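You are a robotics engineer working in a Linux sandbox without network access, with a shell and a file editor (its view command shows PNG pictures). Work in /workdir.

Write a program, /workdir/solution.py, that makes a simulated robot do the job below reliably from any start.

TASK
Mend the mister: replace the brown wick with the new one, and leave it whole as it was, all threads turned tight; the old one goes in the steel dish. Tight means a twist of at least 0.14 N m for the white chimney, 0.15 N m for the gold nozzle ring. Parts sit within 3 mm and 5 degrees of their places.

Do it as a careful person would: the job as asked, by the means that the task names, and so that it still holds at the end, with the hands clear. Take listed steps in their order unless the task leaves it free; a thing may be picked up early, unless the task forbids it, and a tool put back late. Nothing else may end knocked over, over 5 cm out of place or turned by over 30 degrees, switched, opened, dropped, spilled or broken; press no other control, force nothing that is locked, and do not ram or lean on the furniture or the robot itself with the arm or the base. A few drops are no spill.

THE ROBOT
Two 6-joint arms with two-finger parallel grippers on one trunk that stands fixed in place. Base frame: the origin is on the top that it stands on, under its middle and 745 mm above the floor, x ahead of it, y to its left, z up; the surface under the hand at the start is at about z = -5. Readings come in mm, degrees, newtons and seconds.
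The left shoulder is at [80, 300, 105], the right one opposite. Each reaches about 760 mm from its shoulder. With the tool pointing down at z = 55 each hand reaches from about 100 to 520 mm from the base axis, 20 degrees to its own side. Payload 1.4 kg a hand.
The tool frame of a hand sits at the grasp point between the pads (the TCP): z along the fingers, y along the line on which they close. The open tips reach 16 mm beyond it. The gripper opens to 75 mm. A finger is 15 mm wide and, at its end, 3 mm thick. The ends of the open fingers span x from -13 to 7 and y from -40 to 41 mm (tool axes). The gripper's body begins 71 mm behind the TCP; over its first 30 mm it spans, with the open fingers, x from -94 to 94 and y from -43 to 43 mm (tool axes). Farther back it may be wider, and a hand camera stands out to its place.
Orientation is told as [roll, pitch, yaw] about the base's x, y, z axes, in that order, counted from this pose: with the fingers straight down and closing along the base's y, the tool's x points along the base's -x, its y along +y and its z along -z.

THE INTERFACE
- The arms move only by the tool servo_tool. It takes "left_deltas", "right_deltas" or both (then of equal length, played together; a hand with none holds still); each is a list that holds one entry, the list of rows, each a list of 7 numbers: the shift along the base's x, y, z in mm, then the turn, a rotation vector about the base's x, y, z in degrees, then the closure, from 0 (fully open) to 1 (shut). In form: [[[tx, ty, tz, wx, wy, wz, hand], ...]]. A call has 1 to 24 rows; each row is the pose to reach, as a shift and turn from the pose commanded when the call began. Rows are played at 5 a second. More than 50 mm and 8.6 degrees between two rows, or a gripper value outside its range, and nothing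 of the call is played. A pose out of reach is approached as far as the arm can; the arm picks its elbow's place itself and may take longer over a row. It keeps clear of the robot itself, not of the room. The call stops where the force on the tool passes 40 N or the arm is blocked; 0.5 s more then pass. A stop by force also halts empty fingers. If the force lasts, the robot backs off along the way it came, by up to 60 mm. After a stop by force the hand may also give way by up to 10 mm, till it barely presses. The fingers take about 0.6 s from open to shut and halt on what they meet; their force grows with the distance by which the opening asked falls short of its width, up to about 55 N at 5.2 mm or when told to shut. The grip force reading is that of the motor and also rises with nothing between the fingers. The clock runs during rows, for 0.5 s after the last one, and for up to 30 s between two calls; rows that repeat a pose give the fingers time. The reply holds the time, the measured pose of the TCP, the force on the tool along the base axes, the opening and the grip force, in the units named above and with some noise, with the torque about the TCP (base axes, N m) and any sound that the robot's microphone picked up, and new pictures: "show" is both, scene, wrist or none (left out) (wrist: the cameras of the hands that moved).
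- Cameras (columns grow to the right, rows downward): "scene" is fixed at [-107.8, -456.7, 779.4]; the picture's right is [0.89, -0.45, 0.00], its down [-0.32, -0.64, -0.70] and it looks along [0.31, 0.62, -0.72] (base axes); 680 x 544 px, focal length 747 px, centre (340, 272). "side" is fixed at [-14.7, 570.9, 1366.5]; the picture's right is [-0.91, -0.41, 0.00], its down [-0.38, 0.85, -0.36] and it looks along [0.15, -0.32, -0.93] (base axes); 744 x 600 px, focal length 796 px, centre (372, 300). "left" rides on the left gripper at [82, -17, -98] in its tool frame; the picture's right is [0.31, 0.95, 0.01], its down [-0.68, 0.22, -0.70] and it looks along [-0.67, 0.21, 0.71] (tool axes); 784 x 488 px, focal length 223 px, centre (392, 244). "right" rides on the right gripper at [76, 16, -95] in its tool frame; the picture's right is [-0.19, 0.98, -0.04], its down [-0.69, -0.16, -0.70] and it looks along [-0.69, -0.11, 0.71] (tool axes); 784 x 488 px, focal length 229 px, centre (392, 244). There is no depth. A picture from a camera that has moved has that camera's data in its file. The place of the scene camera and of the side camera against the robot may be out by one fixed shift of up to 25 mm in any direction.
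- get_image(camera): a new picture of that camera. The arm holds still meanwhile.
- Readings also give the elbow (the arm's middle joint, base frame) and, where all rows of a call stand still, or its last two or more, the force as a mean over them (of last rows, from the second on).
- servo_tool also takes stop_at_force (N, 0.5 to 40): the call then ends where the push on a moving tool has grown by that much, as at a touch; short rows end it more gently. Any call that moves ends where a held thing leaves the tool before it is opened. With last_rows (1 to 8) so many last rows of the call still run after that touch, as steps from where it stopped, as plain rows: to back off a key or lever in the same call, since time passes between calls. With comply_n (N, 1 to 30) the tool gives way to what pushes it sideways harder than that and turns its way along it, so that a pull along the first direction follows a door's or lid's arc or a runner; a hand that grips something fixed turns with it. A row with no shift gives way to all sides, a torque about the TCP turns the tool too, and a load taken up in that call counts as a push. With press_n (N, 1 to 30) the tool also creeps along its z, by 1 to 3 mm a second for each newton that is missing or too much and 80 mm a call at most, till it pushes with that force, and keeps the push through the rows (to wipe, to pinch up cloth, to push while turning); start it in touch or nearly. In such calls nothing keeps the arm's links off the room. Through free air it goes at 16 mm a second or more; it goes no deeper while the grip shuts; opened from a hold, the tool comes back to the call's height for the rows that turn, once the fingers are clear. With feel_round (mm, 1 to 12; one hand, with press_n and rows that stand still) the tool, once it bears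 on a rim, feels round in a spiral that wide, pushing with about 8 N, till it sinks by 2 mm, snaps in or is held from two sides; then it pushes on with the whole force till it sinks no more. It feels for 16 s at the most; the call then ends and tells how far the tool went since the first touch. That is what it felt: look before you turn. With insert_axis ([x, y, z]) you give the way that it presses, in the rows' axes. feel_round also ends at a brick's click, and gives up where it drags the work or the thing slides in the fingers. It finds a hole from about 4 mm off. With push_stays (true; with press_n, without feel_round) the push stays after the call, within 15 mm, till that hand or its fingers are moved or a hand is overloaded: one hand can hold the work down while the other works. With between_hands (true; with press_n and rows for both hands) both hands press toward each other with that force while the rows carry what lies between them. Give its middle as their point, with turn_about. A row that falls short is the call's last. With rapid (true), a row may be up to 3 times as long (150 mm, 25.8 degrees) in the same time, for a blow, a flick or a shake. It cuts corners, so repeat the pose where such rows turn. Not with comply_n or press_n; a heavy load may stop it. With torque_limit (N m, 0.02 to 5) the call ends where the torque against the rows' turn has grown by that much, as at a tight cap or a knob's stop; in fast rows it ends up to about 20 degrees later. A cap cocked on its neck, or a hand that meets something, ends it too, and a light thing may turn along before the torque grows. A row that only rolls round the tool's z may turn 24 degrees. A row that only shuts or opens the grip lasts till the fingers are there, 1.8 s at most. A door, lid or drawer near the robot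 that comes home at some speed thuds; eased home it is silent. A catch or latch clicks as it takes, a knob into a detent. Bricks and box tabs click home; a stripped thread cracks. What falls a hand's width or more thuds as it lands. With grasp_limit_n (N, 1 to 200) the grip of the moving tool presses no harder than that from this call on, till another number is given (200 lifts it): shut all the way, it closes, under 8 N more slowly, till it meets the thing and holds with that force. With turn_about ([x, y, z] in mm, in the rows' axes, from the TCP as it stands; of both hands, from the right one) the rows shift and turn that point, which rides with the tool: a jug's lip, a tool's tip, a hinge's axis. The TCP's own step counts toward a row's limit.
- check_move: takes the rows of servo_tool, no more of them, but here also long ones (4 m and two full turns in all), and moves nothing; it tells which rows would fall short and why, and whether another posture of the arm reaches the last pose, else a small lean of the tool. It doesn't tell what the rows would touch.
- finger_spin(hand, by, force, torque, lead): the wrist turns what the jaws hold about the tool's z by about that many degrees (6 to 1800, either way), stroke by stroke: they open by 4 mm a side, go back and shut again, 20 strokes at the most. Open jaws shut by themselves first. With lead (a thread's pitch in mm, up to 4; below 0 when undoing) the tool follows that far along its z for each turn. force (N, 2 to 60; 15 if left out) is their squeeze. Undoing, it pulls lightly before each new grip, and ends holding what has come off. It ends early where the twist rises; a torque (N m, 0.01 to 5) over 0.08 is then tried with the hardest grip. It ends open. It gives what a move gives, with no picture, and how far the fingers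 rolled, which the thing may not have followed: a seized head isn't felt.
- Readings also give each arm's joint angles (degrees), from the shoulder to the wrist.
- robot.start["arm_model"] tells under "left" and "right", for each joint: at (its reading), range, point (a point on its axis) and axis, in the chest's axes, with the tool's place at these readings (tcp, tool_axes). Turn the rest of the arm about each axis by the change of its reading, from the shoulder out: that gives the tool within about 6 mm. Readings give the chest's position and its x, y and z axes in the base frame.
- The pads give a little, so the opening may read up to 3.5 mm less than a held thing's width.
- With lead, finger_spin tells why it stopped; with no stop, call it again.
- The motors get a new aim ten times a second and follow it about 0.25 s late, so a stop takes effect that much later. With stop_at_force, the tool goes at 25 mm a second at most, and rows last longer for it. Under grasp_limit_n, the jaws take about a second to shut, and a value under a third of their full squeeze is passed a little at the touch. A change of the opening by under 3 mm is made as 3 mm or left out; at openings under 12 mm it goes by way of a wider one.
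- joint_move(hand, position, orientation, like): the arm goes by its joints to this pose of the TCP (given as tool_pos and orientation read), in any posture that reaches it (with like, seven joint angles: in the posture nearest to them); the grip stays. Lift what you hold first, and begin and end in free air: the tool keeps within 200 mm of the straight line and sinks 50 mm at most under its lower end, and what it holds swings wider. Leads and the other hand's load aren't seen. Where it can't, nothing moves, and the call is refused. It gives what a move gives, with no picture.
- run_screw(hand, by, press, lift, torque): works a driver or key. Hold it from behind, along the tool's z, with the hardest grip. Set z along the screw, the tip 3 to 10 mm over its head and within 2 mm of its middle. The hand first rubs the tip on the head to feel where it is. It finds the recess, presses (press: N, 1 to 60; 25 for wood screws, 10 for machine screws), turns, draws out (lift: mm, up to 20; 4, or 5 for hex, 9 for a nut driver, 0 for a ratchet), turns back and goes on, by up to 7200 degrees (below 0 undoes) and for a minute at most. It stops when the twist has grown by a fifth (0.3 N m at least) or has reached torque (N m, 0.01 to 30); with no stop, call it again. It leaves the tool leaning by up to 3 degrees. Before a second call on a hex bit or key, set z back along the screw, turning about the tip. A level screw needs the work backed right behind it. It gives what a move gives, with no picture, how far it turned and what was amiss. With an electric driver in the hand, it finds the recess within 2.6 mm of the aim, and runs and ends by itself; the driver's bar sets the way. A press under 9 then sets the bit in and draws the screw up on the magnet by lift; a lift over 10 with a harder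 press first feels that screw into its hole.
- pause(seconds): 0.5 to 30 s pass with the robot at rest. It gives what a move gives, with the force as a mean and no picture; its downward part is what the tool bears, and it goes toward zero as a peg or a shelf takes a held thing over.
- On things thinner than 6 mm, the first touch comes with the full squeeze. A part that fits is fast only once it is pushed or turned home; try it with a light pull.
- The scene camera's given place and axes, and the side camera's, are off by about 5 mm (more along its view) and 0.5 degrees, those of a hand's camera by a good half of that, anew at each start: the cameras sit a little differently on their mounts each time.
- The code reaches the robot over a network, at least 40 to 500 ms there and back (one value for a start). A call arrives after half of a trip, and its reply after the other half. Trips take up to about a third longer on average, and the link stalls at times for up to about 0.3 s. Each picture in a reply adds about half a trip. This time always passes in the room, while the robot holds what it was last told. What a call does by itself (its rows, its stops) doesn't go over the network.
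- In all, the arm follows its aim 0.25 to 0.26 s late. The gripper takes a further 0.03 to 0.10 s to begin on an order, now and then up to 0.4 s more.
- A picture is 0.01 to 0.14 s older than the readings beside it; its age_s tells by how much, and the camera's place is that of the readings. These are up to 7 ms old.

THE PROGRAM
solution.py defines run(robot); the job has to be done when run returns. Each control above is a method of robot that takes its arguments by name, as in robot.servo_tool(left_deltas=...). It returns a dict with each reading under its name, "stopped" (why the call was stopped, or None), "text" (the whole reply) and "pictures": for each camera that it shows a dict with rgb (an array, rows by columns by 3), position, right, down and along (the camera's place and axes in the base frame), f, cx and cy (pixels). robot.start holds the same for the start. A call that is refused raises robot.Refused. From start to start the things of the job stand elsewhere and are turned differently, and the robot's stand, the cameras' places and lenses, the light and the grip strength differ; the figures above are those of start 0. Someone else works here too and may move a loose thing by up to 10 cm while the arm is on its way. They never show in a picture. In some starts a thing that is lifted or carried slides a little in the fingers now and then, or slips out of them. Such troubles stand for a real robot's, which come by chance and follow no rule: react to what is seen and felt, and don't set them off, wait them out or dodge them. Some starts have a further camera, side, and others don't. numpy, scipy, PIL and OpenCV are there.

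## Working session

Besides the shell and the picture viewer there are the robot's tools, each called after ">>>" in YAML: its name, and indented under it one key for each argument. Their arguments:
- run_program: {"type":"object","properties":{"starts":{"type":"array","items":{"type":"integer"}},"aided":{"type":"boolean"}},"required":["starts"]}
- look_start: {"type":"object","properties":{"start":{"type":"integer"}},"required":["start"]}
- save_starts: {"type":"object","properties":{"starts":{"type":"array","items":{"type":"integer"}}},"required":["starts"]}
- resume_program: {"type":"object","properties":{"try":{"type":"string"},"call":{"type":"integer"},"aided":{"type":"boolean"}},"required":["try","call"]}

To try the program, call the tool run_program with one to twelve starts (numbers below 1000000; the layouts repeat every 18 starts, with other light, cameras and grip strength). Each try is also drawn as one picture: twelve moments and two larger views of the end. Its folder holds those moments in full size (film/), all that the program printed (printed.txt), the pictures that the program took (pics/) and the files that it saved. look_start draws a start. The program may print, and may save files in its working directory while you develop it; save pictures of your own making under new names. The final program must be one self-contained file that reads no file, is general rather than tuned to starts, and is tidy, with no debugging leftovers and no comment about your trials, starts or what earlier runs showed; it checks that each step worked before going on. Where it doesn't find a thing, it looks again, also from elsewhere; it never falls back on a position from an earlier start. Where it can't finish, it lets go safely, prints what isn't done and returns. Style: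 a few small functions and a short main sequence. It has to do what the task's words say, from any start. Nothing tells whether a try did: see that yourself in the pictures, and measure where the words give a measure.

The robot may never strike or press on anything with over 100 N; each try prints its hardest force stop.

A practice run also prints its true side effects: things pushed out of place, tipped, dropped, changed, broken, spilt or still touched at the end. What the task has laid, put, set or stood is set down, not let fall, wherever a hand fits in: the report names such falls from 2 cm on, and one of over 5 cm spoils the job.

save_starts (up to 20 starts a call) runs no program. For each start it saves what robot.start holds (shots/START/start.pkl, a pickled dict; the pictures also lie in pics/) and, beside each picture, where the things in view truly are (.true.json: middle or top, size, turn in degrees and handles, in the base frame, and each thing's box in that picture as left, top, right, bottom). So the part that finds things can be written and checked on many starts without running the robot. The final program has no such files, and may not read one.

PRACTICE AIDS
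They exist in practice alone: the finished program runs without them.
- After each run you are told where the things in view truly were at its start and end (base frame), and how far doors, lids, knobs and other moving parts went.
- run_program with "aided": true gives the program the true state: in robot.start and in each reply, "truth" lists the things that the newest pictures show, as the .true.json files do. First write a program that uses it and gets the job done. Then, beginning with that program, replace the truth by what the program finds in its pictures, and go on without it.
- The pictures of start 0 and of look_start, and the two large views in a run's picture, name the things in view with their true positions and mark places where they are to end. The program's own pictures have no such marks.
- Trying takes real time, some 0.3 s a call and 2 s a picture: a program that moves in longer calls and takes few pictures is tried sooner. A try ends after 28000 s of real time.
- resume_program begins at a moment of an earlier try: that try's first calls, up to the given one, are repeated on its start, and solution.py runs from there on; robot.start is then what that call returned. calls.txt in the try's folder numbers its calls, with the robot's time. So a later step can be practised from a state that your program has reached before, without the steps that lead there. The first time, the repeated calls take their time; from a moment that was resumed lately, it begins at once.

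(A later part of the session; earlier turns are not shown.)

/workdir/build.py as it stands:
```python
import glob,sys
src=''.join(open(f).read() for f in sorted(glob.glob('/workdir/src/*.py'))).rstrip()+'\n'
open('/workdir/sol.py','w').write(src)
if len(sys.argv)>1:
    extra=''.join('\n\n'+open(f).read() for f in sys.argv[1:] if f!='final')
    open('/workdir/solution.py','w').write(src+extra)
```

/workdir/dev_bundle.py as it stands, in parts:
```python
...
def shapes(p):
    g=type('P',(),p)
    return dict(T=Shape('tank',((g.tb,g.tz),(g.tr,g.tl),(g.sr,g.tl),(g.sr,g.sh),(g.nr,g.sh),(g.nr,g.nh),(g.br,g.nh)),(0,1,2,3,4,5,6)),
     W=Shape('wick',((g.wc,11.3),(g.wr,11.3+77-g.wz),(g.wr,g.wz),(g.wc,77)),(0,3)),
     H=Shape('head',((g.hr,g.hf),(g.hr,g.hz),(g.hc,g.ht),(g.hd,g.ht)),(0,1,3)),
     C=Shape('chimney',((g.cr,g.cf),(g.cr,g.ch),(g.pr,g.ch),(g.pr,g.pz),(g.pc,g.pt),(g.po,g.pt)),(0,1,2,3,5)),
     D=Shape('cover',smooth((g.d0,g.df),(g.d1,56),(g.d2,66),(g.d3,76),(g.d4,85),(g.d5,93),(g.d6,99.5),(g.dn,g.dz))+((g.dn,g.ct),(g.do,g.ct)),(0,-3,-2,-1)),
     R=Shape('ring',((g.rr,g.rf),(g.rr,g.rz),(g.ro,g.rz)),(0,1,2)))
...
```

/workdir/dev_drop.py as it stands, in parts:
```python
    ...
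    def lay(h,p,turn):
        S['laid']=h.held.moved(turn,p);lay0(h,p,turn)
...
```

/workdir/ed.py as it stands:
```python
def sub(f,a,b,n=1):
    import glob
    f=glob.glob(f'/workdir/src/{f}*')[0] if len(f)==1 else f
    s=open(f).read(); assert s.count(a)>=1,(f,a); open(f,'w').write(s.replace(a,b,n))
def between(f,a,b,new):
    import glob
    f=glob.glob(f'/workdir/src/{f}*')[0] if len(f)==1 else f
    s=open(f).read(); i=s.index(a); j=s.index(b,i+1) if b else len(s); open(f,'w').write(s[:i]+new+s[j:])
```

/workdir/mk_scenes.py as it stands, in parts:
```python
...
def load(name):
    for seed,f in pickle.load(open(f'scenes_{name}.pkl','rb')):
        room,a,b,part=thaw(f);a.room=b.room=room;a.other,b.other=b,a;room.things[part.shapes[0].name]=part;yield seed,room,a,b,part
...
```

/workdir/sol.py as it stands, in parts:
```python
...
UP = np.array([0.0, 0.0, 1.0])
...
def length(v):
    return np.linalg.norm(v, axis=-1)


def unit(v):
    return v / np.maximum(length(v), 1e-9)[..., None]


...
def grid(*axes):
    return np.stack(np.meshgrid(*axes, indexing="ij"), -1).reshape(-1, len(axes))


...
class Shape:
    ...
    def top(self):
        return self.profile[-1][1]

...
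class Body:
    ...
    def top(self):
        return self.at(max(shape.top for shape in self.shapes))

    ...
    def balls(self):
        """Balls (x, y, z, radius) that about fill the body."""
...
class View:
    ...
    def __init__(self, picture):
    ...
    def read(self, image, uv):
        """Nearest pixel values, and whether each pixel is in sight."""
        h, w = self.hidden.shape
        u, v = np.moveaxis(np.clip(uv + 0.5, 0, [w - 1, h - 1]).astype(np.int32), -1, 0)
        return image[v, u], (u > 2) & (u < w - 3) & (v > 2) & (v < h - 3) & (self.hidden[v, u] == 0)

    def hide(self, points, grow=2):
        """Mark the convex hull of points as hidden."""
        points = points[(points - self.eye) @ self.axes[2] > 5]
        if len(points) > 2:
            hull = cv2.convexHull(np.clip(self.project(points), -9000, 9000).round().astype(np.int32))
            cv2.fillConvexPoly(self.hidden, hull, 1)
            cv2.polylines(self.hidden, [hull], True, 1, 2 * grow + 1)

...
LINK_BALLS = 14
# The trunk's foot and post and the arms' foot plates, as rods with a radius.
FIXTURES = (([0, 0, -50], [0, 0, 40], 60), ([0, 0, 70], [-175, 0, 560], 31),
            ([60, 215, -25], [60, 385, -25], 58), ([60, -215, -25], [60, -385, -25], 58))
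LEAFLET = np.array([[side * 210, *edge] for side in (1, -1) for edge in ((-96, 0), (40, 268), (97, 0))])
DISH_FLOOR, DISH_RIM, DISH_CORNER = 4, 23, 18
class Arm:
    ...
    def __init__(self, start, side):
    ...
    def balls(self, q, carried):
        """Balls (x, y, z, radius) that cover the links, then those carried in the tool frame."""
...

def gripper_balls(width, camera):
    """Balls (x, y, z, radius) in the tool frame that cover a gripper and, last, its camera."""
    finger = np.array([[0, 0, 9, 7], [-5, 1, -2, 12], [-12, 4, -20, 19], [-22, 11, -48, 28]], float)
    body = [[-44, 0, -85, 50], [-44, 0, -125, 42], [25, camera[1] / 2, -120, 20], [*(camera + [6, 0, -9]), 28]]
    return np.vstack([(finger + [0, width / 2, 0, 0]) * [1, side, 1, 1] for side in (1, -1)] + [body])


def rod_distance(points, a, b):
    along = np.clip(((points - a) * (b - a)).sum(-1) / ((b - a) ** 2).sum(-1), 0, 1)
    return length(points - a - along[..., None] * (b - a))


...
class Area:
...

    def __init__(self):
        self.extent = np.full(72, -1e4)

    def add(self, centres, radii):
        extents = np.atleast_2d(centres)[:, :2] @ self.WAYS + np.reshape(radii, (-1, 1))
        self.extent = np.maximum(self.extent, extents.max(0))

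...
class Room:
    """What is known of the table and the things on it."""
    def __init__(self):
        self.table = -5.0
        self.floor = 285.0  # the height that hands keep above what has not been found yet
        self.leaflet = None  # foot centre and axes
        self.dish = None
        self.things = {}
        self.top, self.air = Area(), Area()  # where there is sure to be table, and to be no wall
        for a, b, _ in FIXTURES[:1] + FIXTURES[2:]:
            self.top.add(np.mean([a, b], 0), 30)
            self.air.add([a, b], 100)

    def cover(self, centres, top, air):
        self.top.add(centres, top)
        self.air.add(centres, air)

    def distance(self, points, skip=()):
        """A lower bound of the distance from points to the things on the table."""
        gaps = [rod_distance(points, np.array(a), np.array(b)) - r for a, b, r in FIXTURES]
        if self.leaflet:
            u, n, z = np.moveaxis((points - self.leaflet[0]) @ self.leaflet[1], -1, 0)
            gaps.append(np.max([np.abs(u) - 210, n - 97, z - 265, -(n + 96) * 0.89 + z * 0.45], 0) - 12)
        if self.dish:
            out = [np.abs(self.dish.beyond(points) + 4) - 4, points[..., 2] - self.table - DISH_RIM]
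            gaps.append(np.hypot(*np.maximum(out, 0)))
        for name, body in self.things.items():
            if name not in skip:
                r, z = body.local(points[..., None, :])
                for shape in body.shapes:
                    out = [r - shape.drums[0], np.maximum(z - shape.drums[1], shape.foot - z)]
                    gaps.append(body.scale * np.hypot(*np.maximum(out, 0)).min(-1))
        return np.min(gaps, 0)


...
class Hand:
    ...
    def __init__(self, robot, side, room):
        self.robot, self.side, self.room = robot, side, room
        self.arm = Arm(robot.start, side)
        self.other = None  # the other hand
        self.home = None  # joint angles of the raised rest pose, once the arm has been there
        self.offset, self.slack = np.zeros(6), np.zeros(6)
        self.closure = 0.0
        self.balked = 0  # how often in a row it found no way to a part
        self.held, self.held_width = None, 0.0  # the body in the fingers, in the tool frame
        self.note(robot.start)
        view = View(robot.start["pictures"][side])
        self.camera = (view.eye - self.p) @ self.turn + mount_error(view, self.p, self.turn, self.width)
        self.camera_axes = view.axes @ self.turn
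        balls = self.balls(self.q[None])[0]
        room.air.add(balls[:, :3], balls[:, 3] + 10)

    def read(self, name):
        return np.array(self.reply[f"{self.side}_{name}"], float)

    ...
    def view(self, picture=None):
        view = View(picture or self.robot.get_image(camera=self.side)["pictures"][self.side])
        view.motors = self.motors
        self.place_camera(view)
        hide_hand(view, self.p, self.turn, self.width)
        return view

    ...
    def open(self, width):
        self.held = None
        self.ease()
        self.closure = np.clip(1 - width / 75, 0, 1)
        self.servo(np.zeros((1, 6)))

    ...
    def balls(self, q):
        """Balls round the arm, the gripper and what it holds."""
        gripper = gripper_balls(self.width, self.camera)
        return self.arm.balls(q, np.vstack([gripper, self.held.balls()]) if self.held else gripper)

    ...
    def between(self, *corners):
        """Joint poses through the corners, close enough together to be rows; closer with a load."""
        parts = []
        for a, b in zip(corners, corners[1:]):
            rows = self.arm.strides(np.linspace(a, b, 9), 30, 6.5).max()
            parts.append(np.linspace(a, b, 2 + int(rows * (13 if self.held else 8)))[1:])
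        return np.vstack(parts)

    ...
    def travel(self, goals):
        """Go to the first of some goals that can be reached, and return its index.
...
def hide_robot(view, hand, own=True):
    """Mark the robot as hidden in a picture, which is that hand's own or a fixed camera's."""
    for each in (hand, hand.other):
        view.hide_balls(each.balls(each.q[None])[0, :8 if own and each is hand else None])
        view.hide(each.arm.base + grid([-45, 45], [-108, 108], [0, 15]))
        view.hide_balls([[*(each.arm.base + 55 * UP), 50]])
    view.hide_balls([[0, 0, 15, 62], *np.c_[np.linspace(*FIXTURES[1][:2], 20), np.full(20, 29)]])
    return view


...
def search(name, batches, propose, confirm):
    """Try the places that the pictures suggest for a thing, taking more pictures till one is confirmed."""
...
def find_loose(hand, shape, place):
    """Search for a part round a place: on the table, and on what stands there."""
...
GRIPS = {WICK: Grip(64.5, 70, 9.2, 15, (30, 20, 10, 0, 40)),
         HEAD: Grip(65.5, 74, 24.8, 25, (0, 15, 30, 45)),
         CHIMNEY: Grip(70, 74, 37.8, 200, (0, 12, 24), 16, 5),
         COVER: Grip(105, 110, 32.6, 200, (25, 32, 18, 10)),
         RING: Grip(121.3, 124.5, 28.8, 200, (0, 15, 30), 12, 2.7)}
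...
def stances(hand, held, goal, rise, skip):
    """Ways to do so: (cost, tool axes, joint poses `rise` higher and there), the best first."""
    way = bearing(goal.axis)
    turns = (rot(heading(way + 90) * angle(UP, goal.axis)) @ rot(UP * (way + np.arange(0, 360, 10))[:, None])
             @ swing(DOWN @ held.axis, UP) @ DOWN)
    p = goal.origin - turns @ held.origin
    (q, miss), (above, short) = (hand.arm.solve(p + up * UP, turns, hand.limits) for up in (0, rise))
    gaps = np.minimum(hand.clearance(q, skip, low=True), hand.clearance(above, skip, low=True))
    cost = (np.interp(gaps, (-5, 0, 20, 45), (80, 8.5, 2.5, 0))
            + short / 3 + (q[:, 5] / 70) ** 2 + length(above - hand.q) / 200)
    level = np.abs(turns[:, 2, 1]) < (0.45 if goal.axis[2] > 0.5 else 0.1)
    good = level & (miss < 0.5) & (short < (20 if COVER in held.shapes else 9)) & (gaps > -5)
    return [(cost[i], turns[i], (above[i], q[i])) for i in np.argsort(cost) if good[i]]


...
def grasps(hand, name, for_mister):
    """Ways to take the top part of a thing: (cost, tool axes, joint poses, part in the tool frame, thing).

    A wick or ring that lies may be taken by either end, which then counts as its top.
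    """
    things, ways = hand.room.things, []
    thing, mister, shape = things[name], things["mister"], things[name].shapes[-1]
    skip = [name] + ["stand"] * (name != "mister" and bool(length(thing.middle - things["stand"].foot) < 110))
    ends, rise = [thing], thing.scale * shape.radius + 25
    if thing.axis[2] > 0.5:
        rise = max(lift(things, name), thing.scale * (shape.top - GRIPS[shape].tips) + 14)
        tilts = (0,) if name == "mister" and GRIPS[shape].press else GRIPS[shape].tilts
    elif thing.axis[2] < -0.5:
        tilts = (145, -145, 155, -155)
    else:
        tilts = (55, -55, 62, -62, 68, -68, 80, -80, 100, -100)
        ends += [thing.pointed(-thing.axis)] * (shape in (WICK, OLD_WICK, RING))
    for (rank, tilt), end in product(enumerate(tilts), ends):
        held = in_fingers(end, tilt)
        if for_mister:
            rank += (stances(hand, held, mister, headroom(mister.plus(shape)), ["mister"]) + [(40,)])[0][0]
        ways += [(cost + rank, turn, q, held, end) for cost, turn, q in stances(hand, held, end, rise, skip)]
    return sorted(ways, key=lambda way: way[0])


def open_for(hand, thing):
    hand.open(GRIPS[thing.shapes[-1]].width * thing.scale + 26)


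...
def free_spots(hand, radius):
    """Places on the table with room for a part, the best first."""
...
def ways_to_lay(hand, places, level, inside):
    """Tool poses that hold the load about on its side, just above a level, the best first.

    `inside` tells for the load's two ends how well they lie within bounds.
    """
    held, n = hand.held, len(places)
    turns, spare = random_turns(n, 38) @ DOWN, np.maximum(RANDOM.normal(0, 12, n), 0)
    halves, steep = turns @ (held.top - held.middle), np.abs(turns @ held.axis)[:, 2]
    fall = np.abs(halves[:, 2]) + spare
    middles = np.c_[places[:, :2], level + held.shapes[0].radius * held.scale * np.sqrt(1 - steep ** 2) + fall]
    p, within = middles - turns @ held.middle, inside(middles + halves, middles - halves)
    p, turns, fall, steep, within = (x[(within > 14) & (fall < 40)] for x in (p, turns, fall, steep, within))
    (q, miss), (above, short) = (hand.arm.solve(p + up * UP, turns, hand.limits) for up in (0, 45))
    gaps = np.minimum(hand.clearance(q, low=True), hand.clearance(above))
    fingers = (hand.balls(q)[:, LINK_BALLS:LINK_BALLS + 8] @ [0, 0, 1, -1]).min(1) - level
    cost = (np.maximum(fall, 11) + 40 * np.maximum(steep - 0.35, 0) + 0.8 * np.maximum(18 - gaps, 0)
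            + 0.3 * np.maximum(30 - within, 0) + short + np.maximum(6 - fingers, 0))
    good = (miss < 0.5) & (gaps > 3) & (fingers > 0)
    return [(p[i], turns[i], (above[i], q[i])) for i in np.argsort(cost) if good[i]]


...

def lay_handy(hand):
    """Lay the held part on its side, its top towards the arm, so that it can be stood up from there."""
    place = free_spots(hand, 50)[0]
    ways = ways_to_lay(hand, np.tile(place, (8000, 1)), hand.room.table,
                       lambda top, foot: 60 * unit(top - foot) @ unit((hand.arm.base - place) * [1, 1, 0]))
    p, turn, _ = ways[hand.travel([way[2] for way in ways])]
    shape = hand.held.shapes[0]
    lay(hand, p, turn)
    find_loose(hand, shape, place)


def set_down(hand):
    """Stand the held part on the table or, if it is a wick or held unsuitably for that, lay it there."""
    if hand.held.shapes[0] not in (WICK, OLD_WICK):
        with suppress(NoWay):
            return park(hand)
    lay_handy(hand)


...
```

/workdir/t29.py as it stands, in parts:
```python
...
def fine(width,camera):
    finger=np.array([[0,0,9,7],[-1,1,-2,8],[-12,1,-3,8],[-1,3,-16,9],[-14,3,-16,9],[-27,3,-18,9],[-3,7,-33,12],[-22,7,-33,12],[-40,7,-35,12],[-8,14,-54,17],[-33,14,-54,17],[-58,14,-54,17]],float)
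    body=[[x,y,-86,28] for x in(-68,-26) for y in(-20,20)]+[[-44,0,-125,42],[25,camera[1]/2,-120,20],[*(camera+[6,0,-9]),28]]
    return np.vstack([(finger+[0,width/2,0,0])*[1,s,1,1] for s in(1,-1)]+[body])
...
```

View /workdir/m1.png

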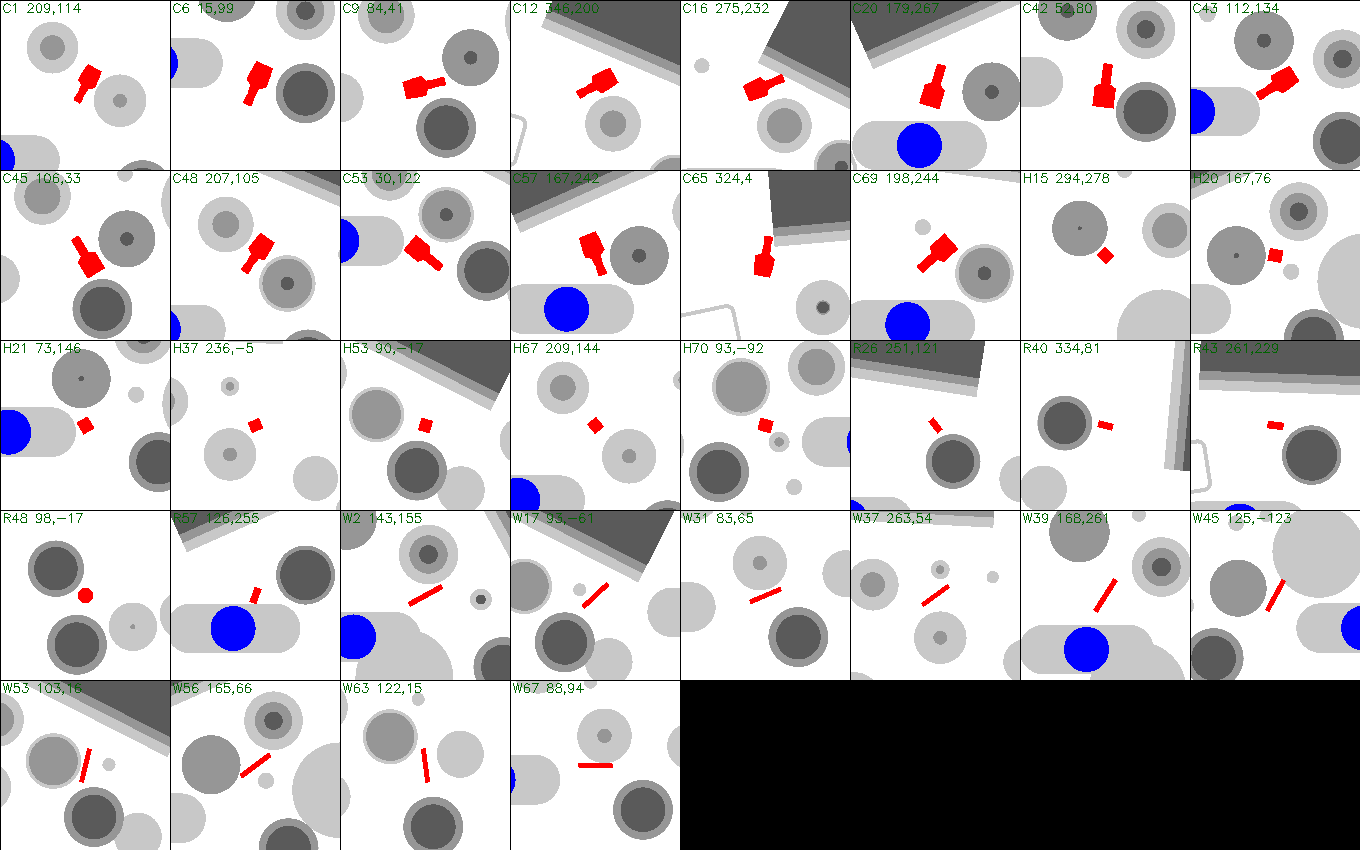

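```bash
cd /workdir && export OMP_NUM_THREADS=1 OPENBLAS_NUM_THREADS=1; cat > t31.py <<'EOF'
import sys;C=sys.argv[1:];sys.argv=sys.argv[:1]
from mk_scenes import *
import inspect
G,S=inspect.getsource(sol.grasps),inspect.getsource(sol.stances);dist0=Room.distance;FIX=sol.FIXTURES;gb0=sol.gripper_balls
exec(re.search(r'def fine.*?(?=for name)',open('t29.py').read(),re.S).group(0))
BAD={'CHIMNEY':[1,6,9,12,16,20,42,43,45,48,53,57,65,69],'HEAD':[15,20,21,37,53,67,70],'RING':[26,40,43,48,57],'WICK':[2,17,31,37,39,45,53,56,63,67]}
for var in ('air','air narrow','air narrow tilt','air narrow roll','air narrow tilt roll','air narrow tilt roll plate','air narrow tilt roll plate fine'):
    exec(G.replace('100, -100)','100, -100, 90, -90, 112, -112, 125, -125)') if 'tilt' in var else G,vars(sol))
    exec(S.replace('else 0.1)','else 1.1*held.shapes[0].radius/hand.width)') if 'roll' in var else S,vars(sol))
    sol.gripper_balls=fine if 'fine' in var else gb0;Room.distance,sol.FIXTURES=(dist,FIX[:2]) if 'plate' in var else (dist0,FIX)
    left=[]
    for name in BAD:
        for k,(seed,room,a,b,part) in enumerate(load(name)):
            if k not in BAD[name]: continue
            room.air.extent=room.air.extent+45
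            for h in(a,b): h.width=GRIPS[part.shapes[0]].width*part.scale+(12 if 'narrow' in var else 26)
            if not any(sol.grasps(h,part.shapes[0].name,False) for h in(a,b)): left.append(name[0]+str(k))
    print(var,len(left),*left,flush=True)
EOF
timeout 570 python3 t31.py
```

```text
air 36 C1 C6 C9 C12 C16 C20 C42 C43 C45 C48 C53 C57 C65 C69 H15 H20 H21 H37 H53 H67 H70 R26 R40 R43 R48 R57 W2 W17 W31 W37 W39 W45 W53 W56 W63 W67
air narrow 25 C1 C16 C20 C43 C45 C48 C53 C65 C69 H15 H20 H37 H53 H70 R26 R40 R43 R48 R57 W17 W37 W39 W45 W53 W67
air narrow tilt 21 C1 C20 C43 C45 C48 C53 C69 H15 H20 H37 H53 H70 R26 R40 R48 R57 W17 W37 W39 W53 W67
air narrow roll 13 C1 C16 C20 C48 C65 H15 H20 H70 R48 R57 W39 W53 W67
air narrow tilt roll 9 C1 C20 C48 H15 H20 R48 R57 W39 W67
air narrow tilt roll plate 9 C1 C20 C48 H15 H20 R48 R57 W39 W67
air narrow tilt roll plate fine 2 C1 W67
```

```bash
cd /workdir && cat > e31.py <<'EOF'
from ed import sub, between
between('d','# The trunk\'s foot and post','LEAFLET =','''TRUNK = (([0, 0, -50], [0, 0, 40], 60), ([0, 0, 70], [-175, 0, 560], 31))  # its foot and post, as rods with a radius
FOOT_PLATE = np.array([45, 108, 15])  # how far an arm's plate reaches from the middle of its base
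''')
between('d','def gripper_balls(','def rod_distance','''def gripper_balls(width, camera, close=False):
    """Balls (x, y, z, radius) in the tool frame that cover a gripper, amply or closely, and last its camera."""
    finger = [[0, 0, 9, 7], [-5, 1, -2, 12], [-12, 4, -20, 19], [-22, 11, -48, 28]]
    body = [[-44, 0, -85, 50]]
    if close:
        finger[1:] = [*grid([-1, -12], [1], [-2], [8]), *grid([-1, -14, -27], [3], [-16], [9]),
                      *grid([-3, -22, -40], [7], [-33], [12]), *grid([-8, -33, -58], [14], [-54], [17])]
        body = grid([-68, -26], [-20, 20], [-86], [28])
    fingers = [np.add(finger, [0, width / 2, 0, 0]) * [1, side, 1, 1] for side in (1, -1)]
    return np.vstack([*fingers, body, [-44, 0, -125, 42], [25, camera[1] / 2, -120, 20], [*(camera + [6, 0, -9]), 28]])


''')
sub('d','''    def __init__(self):
        self.table = -5.0''','''    def __init__(self):
        self.bases = []
        self.table = -5.0''')
between('d','        for a, b, _ in FIXTURES[:1] + FIXTURES[2:]:','    def cover(','''        self.cover(0 * UP, 30, 100)

    def add_base(self, base):
        self.bases.append(base)
        self.top.add(base, 30)
        self.air.add(base + [[0, 85, 0], [0, -85, 0]], 100)

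''')
sub('d','''        gaps = [rod_distance(points, np.array(a), np.array(b)) - r for a, b, r in FIXTURES]
''','''        gaps = [rod_distance(points, np.array(a), np.array(b)) - r for a, b, r in TRUNK]
        gaps += [length(np.maximum(np.abs(points - base) - FOOT_PLATE, 0)) - 4 for base in self.bases]
''')
sub('e','''        room.air.add(balls[:, :3], balls[:, 3] + 10)
''','''        room.air.add(balls[:, :3], balls[:, 3] + 10)
        room.add_base(self.arm.base)
''')
sub('e','''        gripper = gripper_balls(self.width, self.camera)
        return self.arm''','''        gripper = gripper_balls(self.width, self.camera, self.balked > 0)
        return self.arm''')
sub('e','''# how often in a row it found no way to a part''','''# how often in a row it found no way to a part; it then works at closer quarters''')
sub('f','''        view.hide(each.arm.base + grid([-45, 45], [-108, 108], [0, 15]))''','''        view.hide(each.arm.base + FOOT_PLATE * grid([-1, 1], [-1, 1], [0, 1]))''')
sub('f','FIXTURES[1]','TRUNK[1]')
sub('g','''    level = np.abs(turns[:, 2, 1]) < (0.45 if goal.axis[2] > 0.5 else 0.1)
    good = level & (miss''','''    roll, most = np.abs(turns[:, 2, 1]), 0.45
    if goal.axis[2] <= 0.5:
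        cost, most = cost + 25 * roll, 1.1 * held.shapes[0].radius / hand.width
    good = (roll < most) & (miss''')
sub('g','80, -80, 100, -100)','80, -80, 90, -90, 100, -100, 112, -112, 125, -125)')
sub('g','''thing.scale + 26)''','''thing.scale + (12 if hand.balked else 26))''')
sub('g','''    fingers = (hand.balls(q)[:, LINK_BALLS:LINK_BALLS + 8] @ [0, 0, 1, -1]).min(1) - level''',
 '''    fingers = (hand.arm.balls(q, gripper_balls(hand.width, hand.camera)[:8])[:, -8:] @ [0, 0, 1, -1]).min(1) - level''')
between('g','def lay_handy(hand):','def set_down','''def lay_handy(hand):
    """Lay the held part on its side, its top towards the arm, so that it can be stood up from there."""
    def handy(top, foot):
        return 60 * (unit(top - foot) * unit((hand.arm.base - foot) * [1, 1, 0])).sum(1)

    ways = ways_to_lay(hand, np.resize(free_spots(hand, 30)[:12], (8000, 3)), hand.room.table, handy)
    p, turn, _ = ways[hand.travel([way[2] for way in ways])]
    part = hand.load
    lay(hand, p, turn)
    find_loose(hand, part.shapes[0], part.middle)


''')
EOF
python3 e31.py && python3 build.py && grep -n FIXTURES sol.py; export OMP_NUM_THREADS=1 OPENBLAS_NUM_THREADS=1; (timeout 570 python3 dev_drop.py CHIMNEY 0 54 > mc1.txt 2>&1 & timeout 570 python3 dev_drop.py HEAD 0 54 > mc2.txt 2>&1; wait); for f in mc1.txt mc2.txt; do wc -l $f; grep -c LAID $f; grep -v "^ok" $f | cut -c1-170 | head -12; done
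```

```text
44 mc1.txt
27
FAIL chimney 5 L5 [324. 176.] t90 w157 lre0 rre0 lre0 rre0 lre0 rre0 lre0 the chimney does not sit
FAIL chimney 13 L13 [196. 163.] t105 w151 lre0 rre0 lre0 rre0 lre0 rre0 lre0 the chimney does not sit
FAIL chimney 43 L7 [359. 228.] t105 w-1 lre0 lre0 rre0 lre0 rre0 lre0 rre0 the chimney does not sit
45 mc2.txt
30
FAIL mist head 11 L11 [264. 207.] t90 w-76 lre0 rre0 lre0 rre0 lre0 the mist head could not be taken off
FAIL mist head 37 L1 [346. 253.] t90 w25 lre0 rre0 lre0 rre0 lre0 the mist head could not be taken off
```

```bash
cd /workdir && sed -i 's/^SEED = .*/SEED = 1; CHANCE = {CHIMNEY: 0.8, COVER: 0.1}; REST = 0.0; ROWS = 50/' exp/drop.py && python3 build.py exp/dbg.py exp/drop.py && python3 -c "import solution"
```

```text
(no output)
```

>>> run_program:
  starts: [71,64,65,66,67,68]
  aided: true

```text
start 71: the program ran to its end; ended at 1378 s after 804 calls; force stops 0; side effects: none; picture: runs/031_start71/film.png
truly, at the start (base frame, mm): mister tank middle [170.0, -44.0, 27.0], turned 74.0 degrees; new wick middle [52.0, 119.0, 40.0], turned 101.0 degrees; wooden cover middle [170.0, -44.0, 83.0], turned 74.0 degrees; white chimney middle [170.0, -44.0, 91.0], turned 74.0 degrees; gold nozzle ring middle [170.0, -44.0, 131.0], turned 74.0 degrees; mist dish top [192.0, -467.0, -2.0], turned 76.0 degrees; steel dish middle [192.0, -467.0, 5.0], turned 76.0 degrees; wick stand middle [52.0, 119.0, 11.0], turned 97.0 degrees
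truly, at the end (base frame, mm): mister tank middle [191.0, -57.0, 27.0], turned -120.0 degrees; new wick middle [191.0, -58.0, 43.0], turned 93.0 degrees; wooden cover middle [191.0, -58.0, 83.0], turned -19.0 degrees; white chimney middle [191.0, -57.0, 91.0], turned -93.0 degrees; gold nozzle ring middle [191.0, -57.0, 131.0], turned 39.0 degrees; brown wick middle [176.0, -461.0, 3.0], turned 172.0 degrees; mist dish top [192.0, -467.0, -2.0], turned 76.0 degrees; steel dish middle [192.0, -467.0, 5.0], turned 76.0 degrees
[' chimney at ']  804  1378 END cpu 108 pics 96

start 64: the simulator could not run this start; take another

start 65: the program ran to its end; ended at 1452 s after 840 calls; force stops 0; side effects: none; picture: runs/031_start65/film.png
truly, at the start (base frame, mm): mister tank middle [193.0, 202.0, 27.0], turned -145.0 degrees; new wick middle [26.0, 136.0, 39.0], turned -176.0 degrees; wooden cover middle [193.0, 202.0, 81.0], turned -145.0 degrees; white chimney middle [193.0, 202.0, 88.0], turned -145.0 degrees; gold nozzle ring middle [193.0, 202.0, 126.0], turned -145.0 degrees; mist dish top [628.0, 164.0, -1.0], turned -169.0 degrees; mister leaflet middle [376.0, -90.0, 128.0], turned -176.0 degrees; steel dish middle [628.0, 164.0, 6.0], turned -169.0 degrees; wick stand middle [11.0, 118.0, 12.0], turned -160.0 degrees
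truly, at the end (base frame, mm): mister tank middle [187.0, 198.0, 27.0], turned -151.0 degrees; new wick middle [187.0, 198.0, 42.0], turned -155.0 degrees; wooden cover middle [187.0, 198.0, 81.0], turned -159.0 degrees; white chimney middle [187.0, 198.0, 88.0], turned 88.0 degrees; gold nozzle ring middle [187.0, 198.0, 126.0], turned -6.0 degrees; brown wick middle [629.0, 184.0, 4.0], turned -84.0 degrees; mist dish top [628.0, 164.0, -1.0], turned -169.0 degrees; mister leaflet middle [376.0, -91.0, 128.0], turned -176.0 degrees; steel dish middle [628.0, 164.0, 6.0], turned -169.0 degrees
[' chimney at ']  840  1451 END cpu 131 pics 100

start 66: the program ran to its end; ended at 834 s after 453 calls; force stops 0; side effects: none; picture: runs/031_start66/film.png
truly, at the start (base frame, mm): mister tank middle [145.0, 75.0, 30.0], turned -155.0 degrees; new wick middle [89.0, -102.0, 41.0], turned 114.0 degrees; wooden cover middle [145.0, 75.0, 82.0], turned -155.0 degrees; white chimney middle [145.0, 75.0, 89.0], turned -155.0 degrees; gold nozzle ring middle [145.0, 75.0, 126.0], turned -155.0 degrees; mist dish top [168.0, 553.0, 2.0], turned -57.0 degrees; mister leaflet middle [450.0, 201.0, 131.0], turned -97.0 degrees; steel dish middle [168.0, 553.0, 9.0], turned -57.0 degrees; wick stand middle [105.0, -120.0, 15.0], turned -81.0 degrees
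truly, at the end (base frame, mm): mister tank middle [145.0, 76.0, 30.0], turned -154.0 degrees; new wick middle [145.0, 76.0, 44.0], turned 144.0 degrees; black mist head middle [145.0, 75.0, 72.0], turned 177.0 degrees; wooden cover middle [223.0, 199.0, 36.0], turned 164.0 degrees; white chimney middle [291.0, 216.0, 17.0], turned -134.0 degrees; gold nozzle ring middle [255.0, 346.0, 5.0], turned -178.0 degrees; mist dish top [167.0, 554.0, 2.0], turned -57.0 degrees; mister leaflet middle [450.0, 201.0, 131.0], turned -97.0 degrees; steel dish middle [167.0, 554.0, 9.0], turned -57.0 degrees
Stopped: the chimney does not sit. Not done: fit the chimney, fit the cover, fit the nozzle ring.
[' chimney at ']  453   834 END cpu 164 pics 64

start 67: the program ran to its end; ended at 1480 s after 813 calls; force stops 0; side effects: none; picture: runs/031_start67/film.png
truly, at the start (base frame, mm): mister tank middle [180.0, 86.0, 27.0], turned -54.0 degrees; new wick middle [145.0, -54.0, 39.0], turned -46.0 degrees; wooden cover middle [180.0, 86.0, 80.0], turned -54.0 degrees; white chimney middle [180.0, 86.0, 88.0], turned -54.0 degrees; gold nozzle ring middle [180.0, 86.0, 125.0], turned -54.0 degrees; mist dish top [144.0, 475.0, 0.0], turned -70.0 degrees; mister leaflet middle [447.0, 242.0, 129.0], turned -99.0 degrees; steel dish middle [144.0, 475.0, 6.0], turned -70.0 degrees; wick stand middle [166.0, -74.0, 12.0], turned -73.0 degrees
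truly, at the end (base frame, mm): mister tank middle [163.0, 91.0, 27.0], turned 115.0 degrees; new wick middle [163.0, 92.0, 42.0], turned -19.0 degrees; wooden cover middle [162.0, 91.0, 80.0], turned -57.0 degrees; white chimney middle [163.0, 91.0, 88.0], turned -67.0 degrees; gold nozzle ring middle [163.0, 91.0, 125.0], turned -114.0 degrees; mist dish top [144.0, 475.0, 0.0], turned -70.0 degrees; mister leaflet middle [447.0, 242.0, 129.0], turned -99.0 degrees; wick stand middle [166.0, -74.0, 12.0], turned -73.0 degrees; steel dish middle [144.0, 475.0, 6.0], turned -70.0 degrees
[' chimney at ']  813  1480 END cpu 97 pics 94

start 68: the program ran to its end; ended at 712 s after 276 calls; force stops 0; side effects: mist chimney on the floor; picture: runs/031_start68/film.png
truly, at the start (base frame, mm): mister tank middle [220.0, -111.0, 24.0], turned -90.0 degrees; new wick middle [144.0, -484.0, 36.0], turned 102.0 degrees; wooden cover middle [220.0, -111.0, 77.0], turned -90.0 degrees; white chimney middle [220.0, -111.0, 85.0], turned -90.0 degrees; gold nozzle ring middle [220.0, -111.0, 123.0], turned -90.0 degrees; mist dish top [157.0, 130.0, -3.0], turned -78.0 degrees; mister leaflet middle [464.0, -226.0, 126.0], turned -85.0 degrees; wick stand middle [125.0, -478.0, 9.0], turned -74.0 degrees; steel dish middle [157.0, 130.0, 3.0], turned -78.0 degrees
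truly, at the end (base frame, mm): mister tank middle [219.0, -111.0, 24.0], turned -91.0 degrees; new wick middle [144.0, -484.0, 36.0], turned 102.0 degrees; black mist head middle [221.0, -109.0, 68.0], turned -89.0 degrees; wooden cover middle [247.0, -303.0, 31.0], turned -62.0 degrees; white chimney middle [-273.0, 277.0, -729.0], turned 123.0 degrees; gold nozzle ring middle [86.0, -108.0, 0.0], turned 175.0 degrees; mist dish top [158.0, 130.0, -3.0], turned -78.0 degrees; mister leaflet middle [464.0, -226.0, 126.0], turned -85.0 degrees; steel dish middle [158.0, 130.0, 3.0], turned -78.0 degrees; wick stand middle [125.0, -478.0, 9.0], turned -74.0 degrees
Stopped: the chimney was not found. Not done: take off the chimney, take off the mist head, lay the old wick in the dish, fit the new wick, fit the mist head, fit the chimney, fit the cover, fit the nozzle ring.
[' chimney at ']  276   712 END cpu 227 pics 44
```

```bash
cd /workdir && for s in 71 67; do echo == $s; grep -A44 FORCED runs/031_start$s/dbg.txt | grep -v "clasp True" | sed 's/  */ /g' | cut -c1-135; done
```

```text
== 71
 238 473 FORCED chimney 2 11
 238 473 find_dropped SLIP chimney at [169.2 -50.9 121.9]
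 243 480 fit_thing mister r30 0.71 moved 0.8 at [169.6 -49.8 30.1] T[170. -44. 27.] t0 y73.0
 243 480 sits chimney True [0.8, 0.92] off [-0.1 -0.4 7.4] lean 0.6
 247 484 fit_thing mister r0 0.80 moved 0.7 at [170.3 -50. 29.9] T[170. -44. 27.] t0 y73.0
 249 488 reach_for q [ 68. 10. 101. 69. 90. -12.] tilt 0 gap 77
 254 494 fit_thing mister r0 0.84 moved 1.1 at [169.5 -49.4 29.5] T[170. -44. 27.] t0 y73.0
 260 507 spin 175 16 F[ 2.1 -2.4 14.6] Tz-0.68 w40.4 tip [184.4 -61.9 71. ]
 267 518 fit_thing mister r0 0.29 moved None at [169.5 -49.4 29.5] T[191. -56. 27.] t0 y-120.0
 267 518 clasp False F[0.1 0.6 0.2] Tz0.02 w67.3 miss [-0.4 -1.2 0. ]
 273 527 fit_thing mister r0 0.26 moved None at [169.5 -49.4 29.5] T[191. -56. 27.] t0 y-120.0
 273 527 find_again mister
 276 530 fit_thing mister r20 0.71 moved 23.6 at [188.2 -63.8 29.8] T[191. -56. 27.] t0 y-120.0
 279 534 fit_thing mister r0 0.87 moved 2.5 at [190.3 -62.4 30.4] T[191. -56. 27.] t0 y-120.0
 283 540 reach_for q [ 60. 9. 102. 68. 91. 10.] tilt 0 gap 85
 288 546 fit_thing mister r0 0.80 moved 1.0 at [189.9 -62.1 29.5] T[191. -56. 27.] t0 y-120.0
 292 556 spin 175 16 F[-2.3 0.8 17. ] Tz-0.08 w40.4 tip [188.4 -61. 73.8]
 299 568 fit_thing mister r0 0.78 moved 0.3 at [190. -62.4 29.7] T[190. -56. 27.] t0 y-120.0
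 305 580 spin 175 16 F[-2.4 0.9 16. ] Tz-0.09 w40.4 tip [189.4 -62.2 73.2]
 312 591 fit_thing mister r0 0.80 moved 0.4 at [189.6 -62.4 29.5] T[190. -56. 27.] t0 y-120.0
 316 601 spin 175 16 F[-2.8 2.5 16.3] Tz-0.08 w40.4 tip [189.3 -61.9 72.1]
 324 614 fit_thing mister r0 0.78 moved 0.4 at [189.8 -62.1 29.6] T[190. -56. 27.] t0 y-120.0
 328 624 spin 175 16 F[-1.7 0.3 17.7] Tz-0.05 w39.6 tip [189.3 -61.8 72.8]
 335 635 fit_thing mister r0 0.77 moved 0.5 at [189.9 -62.4 29.1] T[190. -56. 27.] t0 y-120.0
 342 648 spin 175 16 F[-2.6 1.5 17.4] Tz-0.10 w39.8 tip [189.3 -62. 72. ]
 347 656 pull_off True 0.84 dz 1.1
 347 656 set_down 
 350 660 fit_held chimney [0.94, 0.95] tool [ -0.7 -0.3 -12.1] ax [-0.4 -0. ] world [ 89.5 -117. 75.6] T[ 93. -113. 72.] t0 y-147.0
 355 667 lower 4.1(2.0)-0 1.0(1.5)+1 -0.8(0.8)+9 -0.1(1.5)-0
 361 676 fit_thing mister r0 0.90 moved 1.2 at [189.4 -61.5 29.6] T[190. -56. 27.] t0 y-120.0
 362 678 reach_for q [ 63. 10. 103. 68. 90. -7.] tilt 0 gap 81
 363 678 fit_thing mister r0 0.85 moved 0.1 at [189.4 -61.5 29.7] T[190. -56. 27.] t0 y-120.0
 371 690 pull_off True 
 371 690 set_down 
 374 694 fit_held mist head [1.0, 1.0] tool [-0.4 -0.1 7.4] ax [ 0.6 -0.2] world [105.6 -0.7 42.7] T[108. 4. 38.] t0 y-119.0
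 379 701 lower 4.0(1.1)+1 1.6(0.5)+1 -0.3(0.7)+7 0.2(0.8)+6
 386 709 fit_thing mister r0 0.81 moved 1.2 at [189.1 -60.4 30. ] T[190. -56. 27.] t0 y-120.0
 388 713 reach_for q [ 60. -18. 131. 37. 85. -9.] tilt 30 gap 59
== 67
 235 489 FORCED chimney 5 10
 235 489 find_dropped SLIP chimney at [164.6 87. 139.1]
 240 496 fit_thing mister r30 0.63 moved 2.2 at [165.3 89. 32.9] T[180. 86. 27.] t0 y-54.0
 240 496 sits chimney True [0.72, 0.94] off [-0.6 -1.4 7.7] lean 0.4
 244 502 fit_thing mister r0 0.76 moved 2.6 at [163.3 88.2 34.4] T[180. 86. 27.] t0 y-54.0
 246 506 reach_for q [ 62. 2. 109. 69. 90. 12.] tilt 0 gap 70
 251 514 fit_thing mister r0 0.84 moved 2.2 at [165.1 87.6 33.2] T[180. 86. 27.] t0 y-54.0
 255 524 spin 175 16 F[-0.2 3.9 17.2] Tz-0.61 w37.6 tip [152.8 94.4 72.6]
 262 537 fit_thing mister r0 0.32 moved None at [165.1 87.6 33.2] T[167. 92. 27.] t0 y117.0
 262 537 clasp False F[ 0.3 -1.9 0.4] Tz0.06 w65.5 miss [ 0. -0.8 0.9]
 268 547 fit_thing mister r0 0.79 moved 14.7 at [151.6 93.6 33.9] T[167. 92. 27.] t0 y117.0
 270 551 reach_for q [ 68. -0. 112. 68. 90. -12.] tilt 0 gap 65
 274 557 fit_thing mister r0 0.81 moved 1.6 at [150.2 93.1 33.6] T[167. 92. 27.] t0 y117.0
 279 569 spin 175 16 F[ 3.5 1.7 18.8] Tz-0.14 w38.0 tip [150.7 94.3 74.3]
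 285 580 fit_thing mister r0 0.82 moved 0.6 at [150.5 92.8 34. ] T[167. 92. 27.] t0 y117.0
 289 591 spin 175 16 F[ 4.5 2.7 17.8] Tz-0.12 w38.1 tip [151. 93.9 73.7]
 296 603 fit_thing mister r0 0.82 moved 0.4 at [150.8 92.9 33.8] T[167. 92. 27.] t0 y117.0
 300 614 spin 175 16 F[ 5.1 2.5 17. ] Tz-0.13 w38.1 tip [150.9 93.8 73.8]
 307 626 fit_thing mister r0 0.82 moved 0.9 at [151.7 93.1 33.9] T[167. 92. 27.] t0 y117.0
 311 637 spin 175 16 F[ 3.9 3.6 19.1] Tz-0.10 w38.0 tip [150.8 94.1 73.6]
 318 649 fit_thing mister r0 0.78 moved 1.2 at [150.6 92.9 33.7] T[167. 92. 27.] t0 y117.0
 323 661 spin 175 16 F[ 5. 3.4 18.9] Tz-0.11 w37.4 tip [150.8 93.8 73.1]
 329 670 pull_off True 0.81 dz -0.1
 329 670 set_down 
 332 677 fit_held chimney [0.91, 0.91] tool [ 1.4 0.3 -10.1] ax [-0. 0.1] world [268.8 358.5 74.7] T[285. 354. 71.] t1 y-71.0
 341 690 lower 5.6(1.1)-0 3.5(0.5)+0 0.7(0.9)+1 -2.0(0.5)+0 -4.0(0.4)+5 -4.4(0.6)+12 -3.7(0.7)+6 -3.6(0.5)+4
 348 704 fit_thing mister r0 0.84 moved 1.1 at [151.2 93.8 33.5] T[167. 92. 27.] t0 y117.0
 349 706 reach_for q [ 65. -0. 113. 67. 90. 5.] tilt 0 gap 71
 350 706 fit_thing mister r0 0.78 moved 0.3 at [151. 93.7 33.3] T[167. 92. 27.] t0 y117.0
 353 713 pull_off True 
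 353 713 set_down 
 357 722 fit_held mist head [0.96, 0.89] tool [-0. 0.1 6.4] ax [1.5 0.2] world [271.5 464.6 47.4] T[289. 459. 43.] t1 y148.0
 365 734 lower 4.5(2.0)+1 0.7(0.6)+0 -2.7(1.1)+1 -4.7(1.0)+5 -5.0(1.1)+12 -4.6(1.1)+6 -4.4(1.4)+5
 372 746 fit_thing mister r0 0.76 moved 1.8 at [151.9 92.7 34.4] T[167. 92. 27.] t0 y117.0
 374 750 reach_for q [ 70. -29. 136. 44. 100. 18.] tilt 30 gap 44
 375 750 fit_thing mister r0 0.67 moved 1.3 at [153. 92.4 33.8] T[167. 92. 27.] t0 y117.0
 383 766 pull_off True 
```

```bash
cd /workdir && for s in 66 68; do echo == $s; grep -B2 -A9 FORCED runs/031_start$s/dbg.txt | grep -v "clasp True" | sed 's/  */ /g' | cut -c1-165; done; cat t4.py | cut -c1-400
```

```text
== 66
 230 445 set_down 
 232 448 ! None | heard: thud
 232 448 FORCED chimney 8 19
 232 448 find_dropped SLIP chimney at [258.4 70.7 147.2]
 247 529 loose_fits n3 at [302. 259. 12.] 0.87 [303. 216. 23.] t101 w-89; 0.68 [300. 216. 23.] t101 w-96 | T[291. 216. 17.] t105 y-134.0
 250 546 loose_fits n8 at [303. 216. 23.] 0.92 [303. 212. 20.] t104 w-89; 0.73 [302. 211. 21.] t100 w-93 | T[291. 216. 17.] t105 y-134.0
 253 554 meet_part True [302. 212. 20.] t105 w-90 T[291. 216. 17.] t105 y-134.0
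 257 559 fit_thing mister r0 0.87 moved 2.0 at [156.8 69.5 34.6] T[145. 76. 30.] t0 y-154.0
 258 561 reach_for q [ 68. 5. 107. 67. 90. -3.] tilt 0 gap 76
 259 561 fit_thing mister r0 0.83 moved 1.1 at [157.2 68.6 34.1] T[145. 76. 30.] t0 y-154.0
 265 570 pull_off True 
== 68
 223 452 pull_off True 0.81 dz -0.3
 223 452 set_down 
 225 455 FORCED chimney 7 13
 225 455 find_dropped SLIP chimney at [147.4 -55.8 147.2]
 230 461 loose_fits n3 at [ 263. -148. -5.] 0.63 [ 306. -117. 71.] t93 w94 | T[-186. 386. -729.] t105 y-135.0
 233 480 loose_fits n8 at [ 306. -117. 71.] | T[-273. 277. -729.] t105 y123.0
 236 491 loose_fits n8 at [ 306. -117. 71.] | T[-273. 277. -729.] t105 y123.0
 236 491 meet_part False T[-273. 277. -729.] t105 y123.0
 243 527 loose_fits n3 at [186. -70. -5.] 0.57 [ 228. -107. 73.] t27 w-130 | T[-273. 277. -729.] t105 y123.0
 243 527 loose_fits n3 at [263. -70. -5.] 0.63 [ 230. -107. 72.] t28 w-133 | T[-273. 277. -729.] t105 y123.0
 243 527 loose_fits n3 at [ 263. -148. -5.] 0.64 [ 230. -106. 71.] t28 w-132 | T[-273. 277. -729.] t105 y123.0
 246 548 loose_fits n8 at [ 230. -106. 71.] | T[-273. 277. -729.] t105 y123.0
from dv import *
np.set_printoptions(precision=1,suppress=True,linewidth=200)
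r=Run(sys.argv[1])
for i in range(int(sys.argv[2]),int(sys.argv[3])+1):
    n,k,a=r.LOG[i]
    if n!='servo_tool': print(i,n);continue
    s='left' if 'left_deltas' in k else 'right';rows=np.array(k[s+'_deltas'][0])
    print(i,len(rows),rows[-1],{x:y for x,y in k.items() if 'deltas' not in x},np.array(a[s+'_tool_pos']),np.array(a[s+'_orientation']),np.delete(a[s+'_joint angles'],2),'F',np.array(a[s+'_ft_force']),a[s+'_ft_torque'][2],a[s+'_width'],(a['stopped'] or '')[:60])
```

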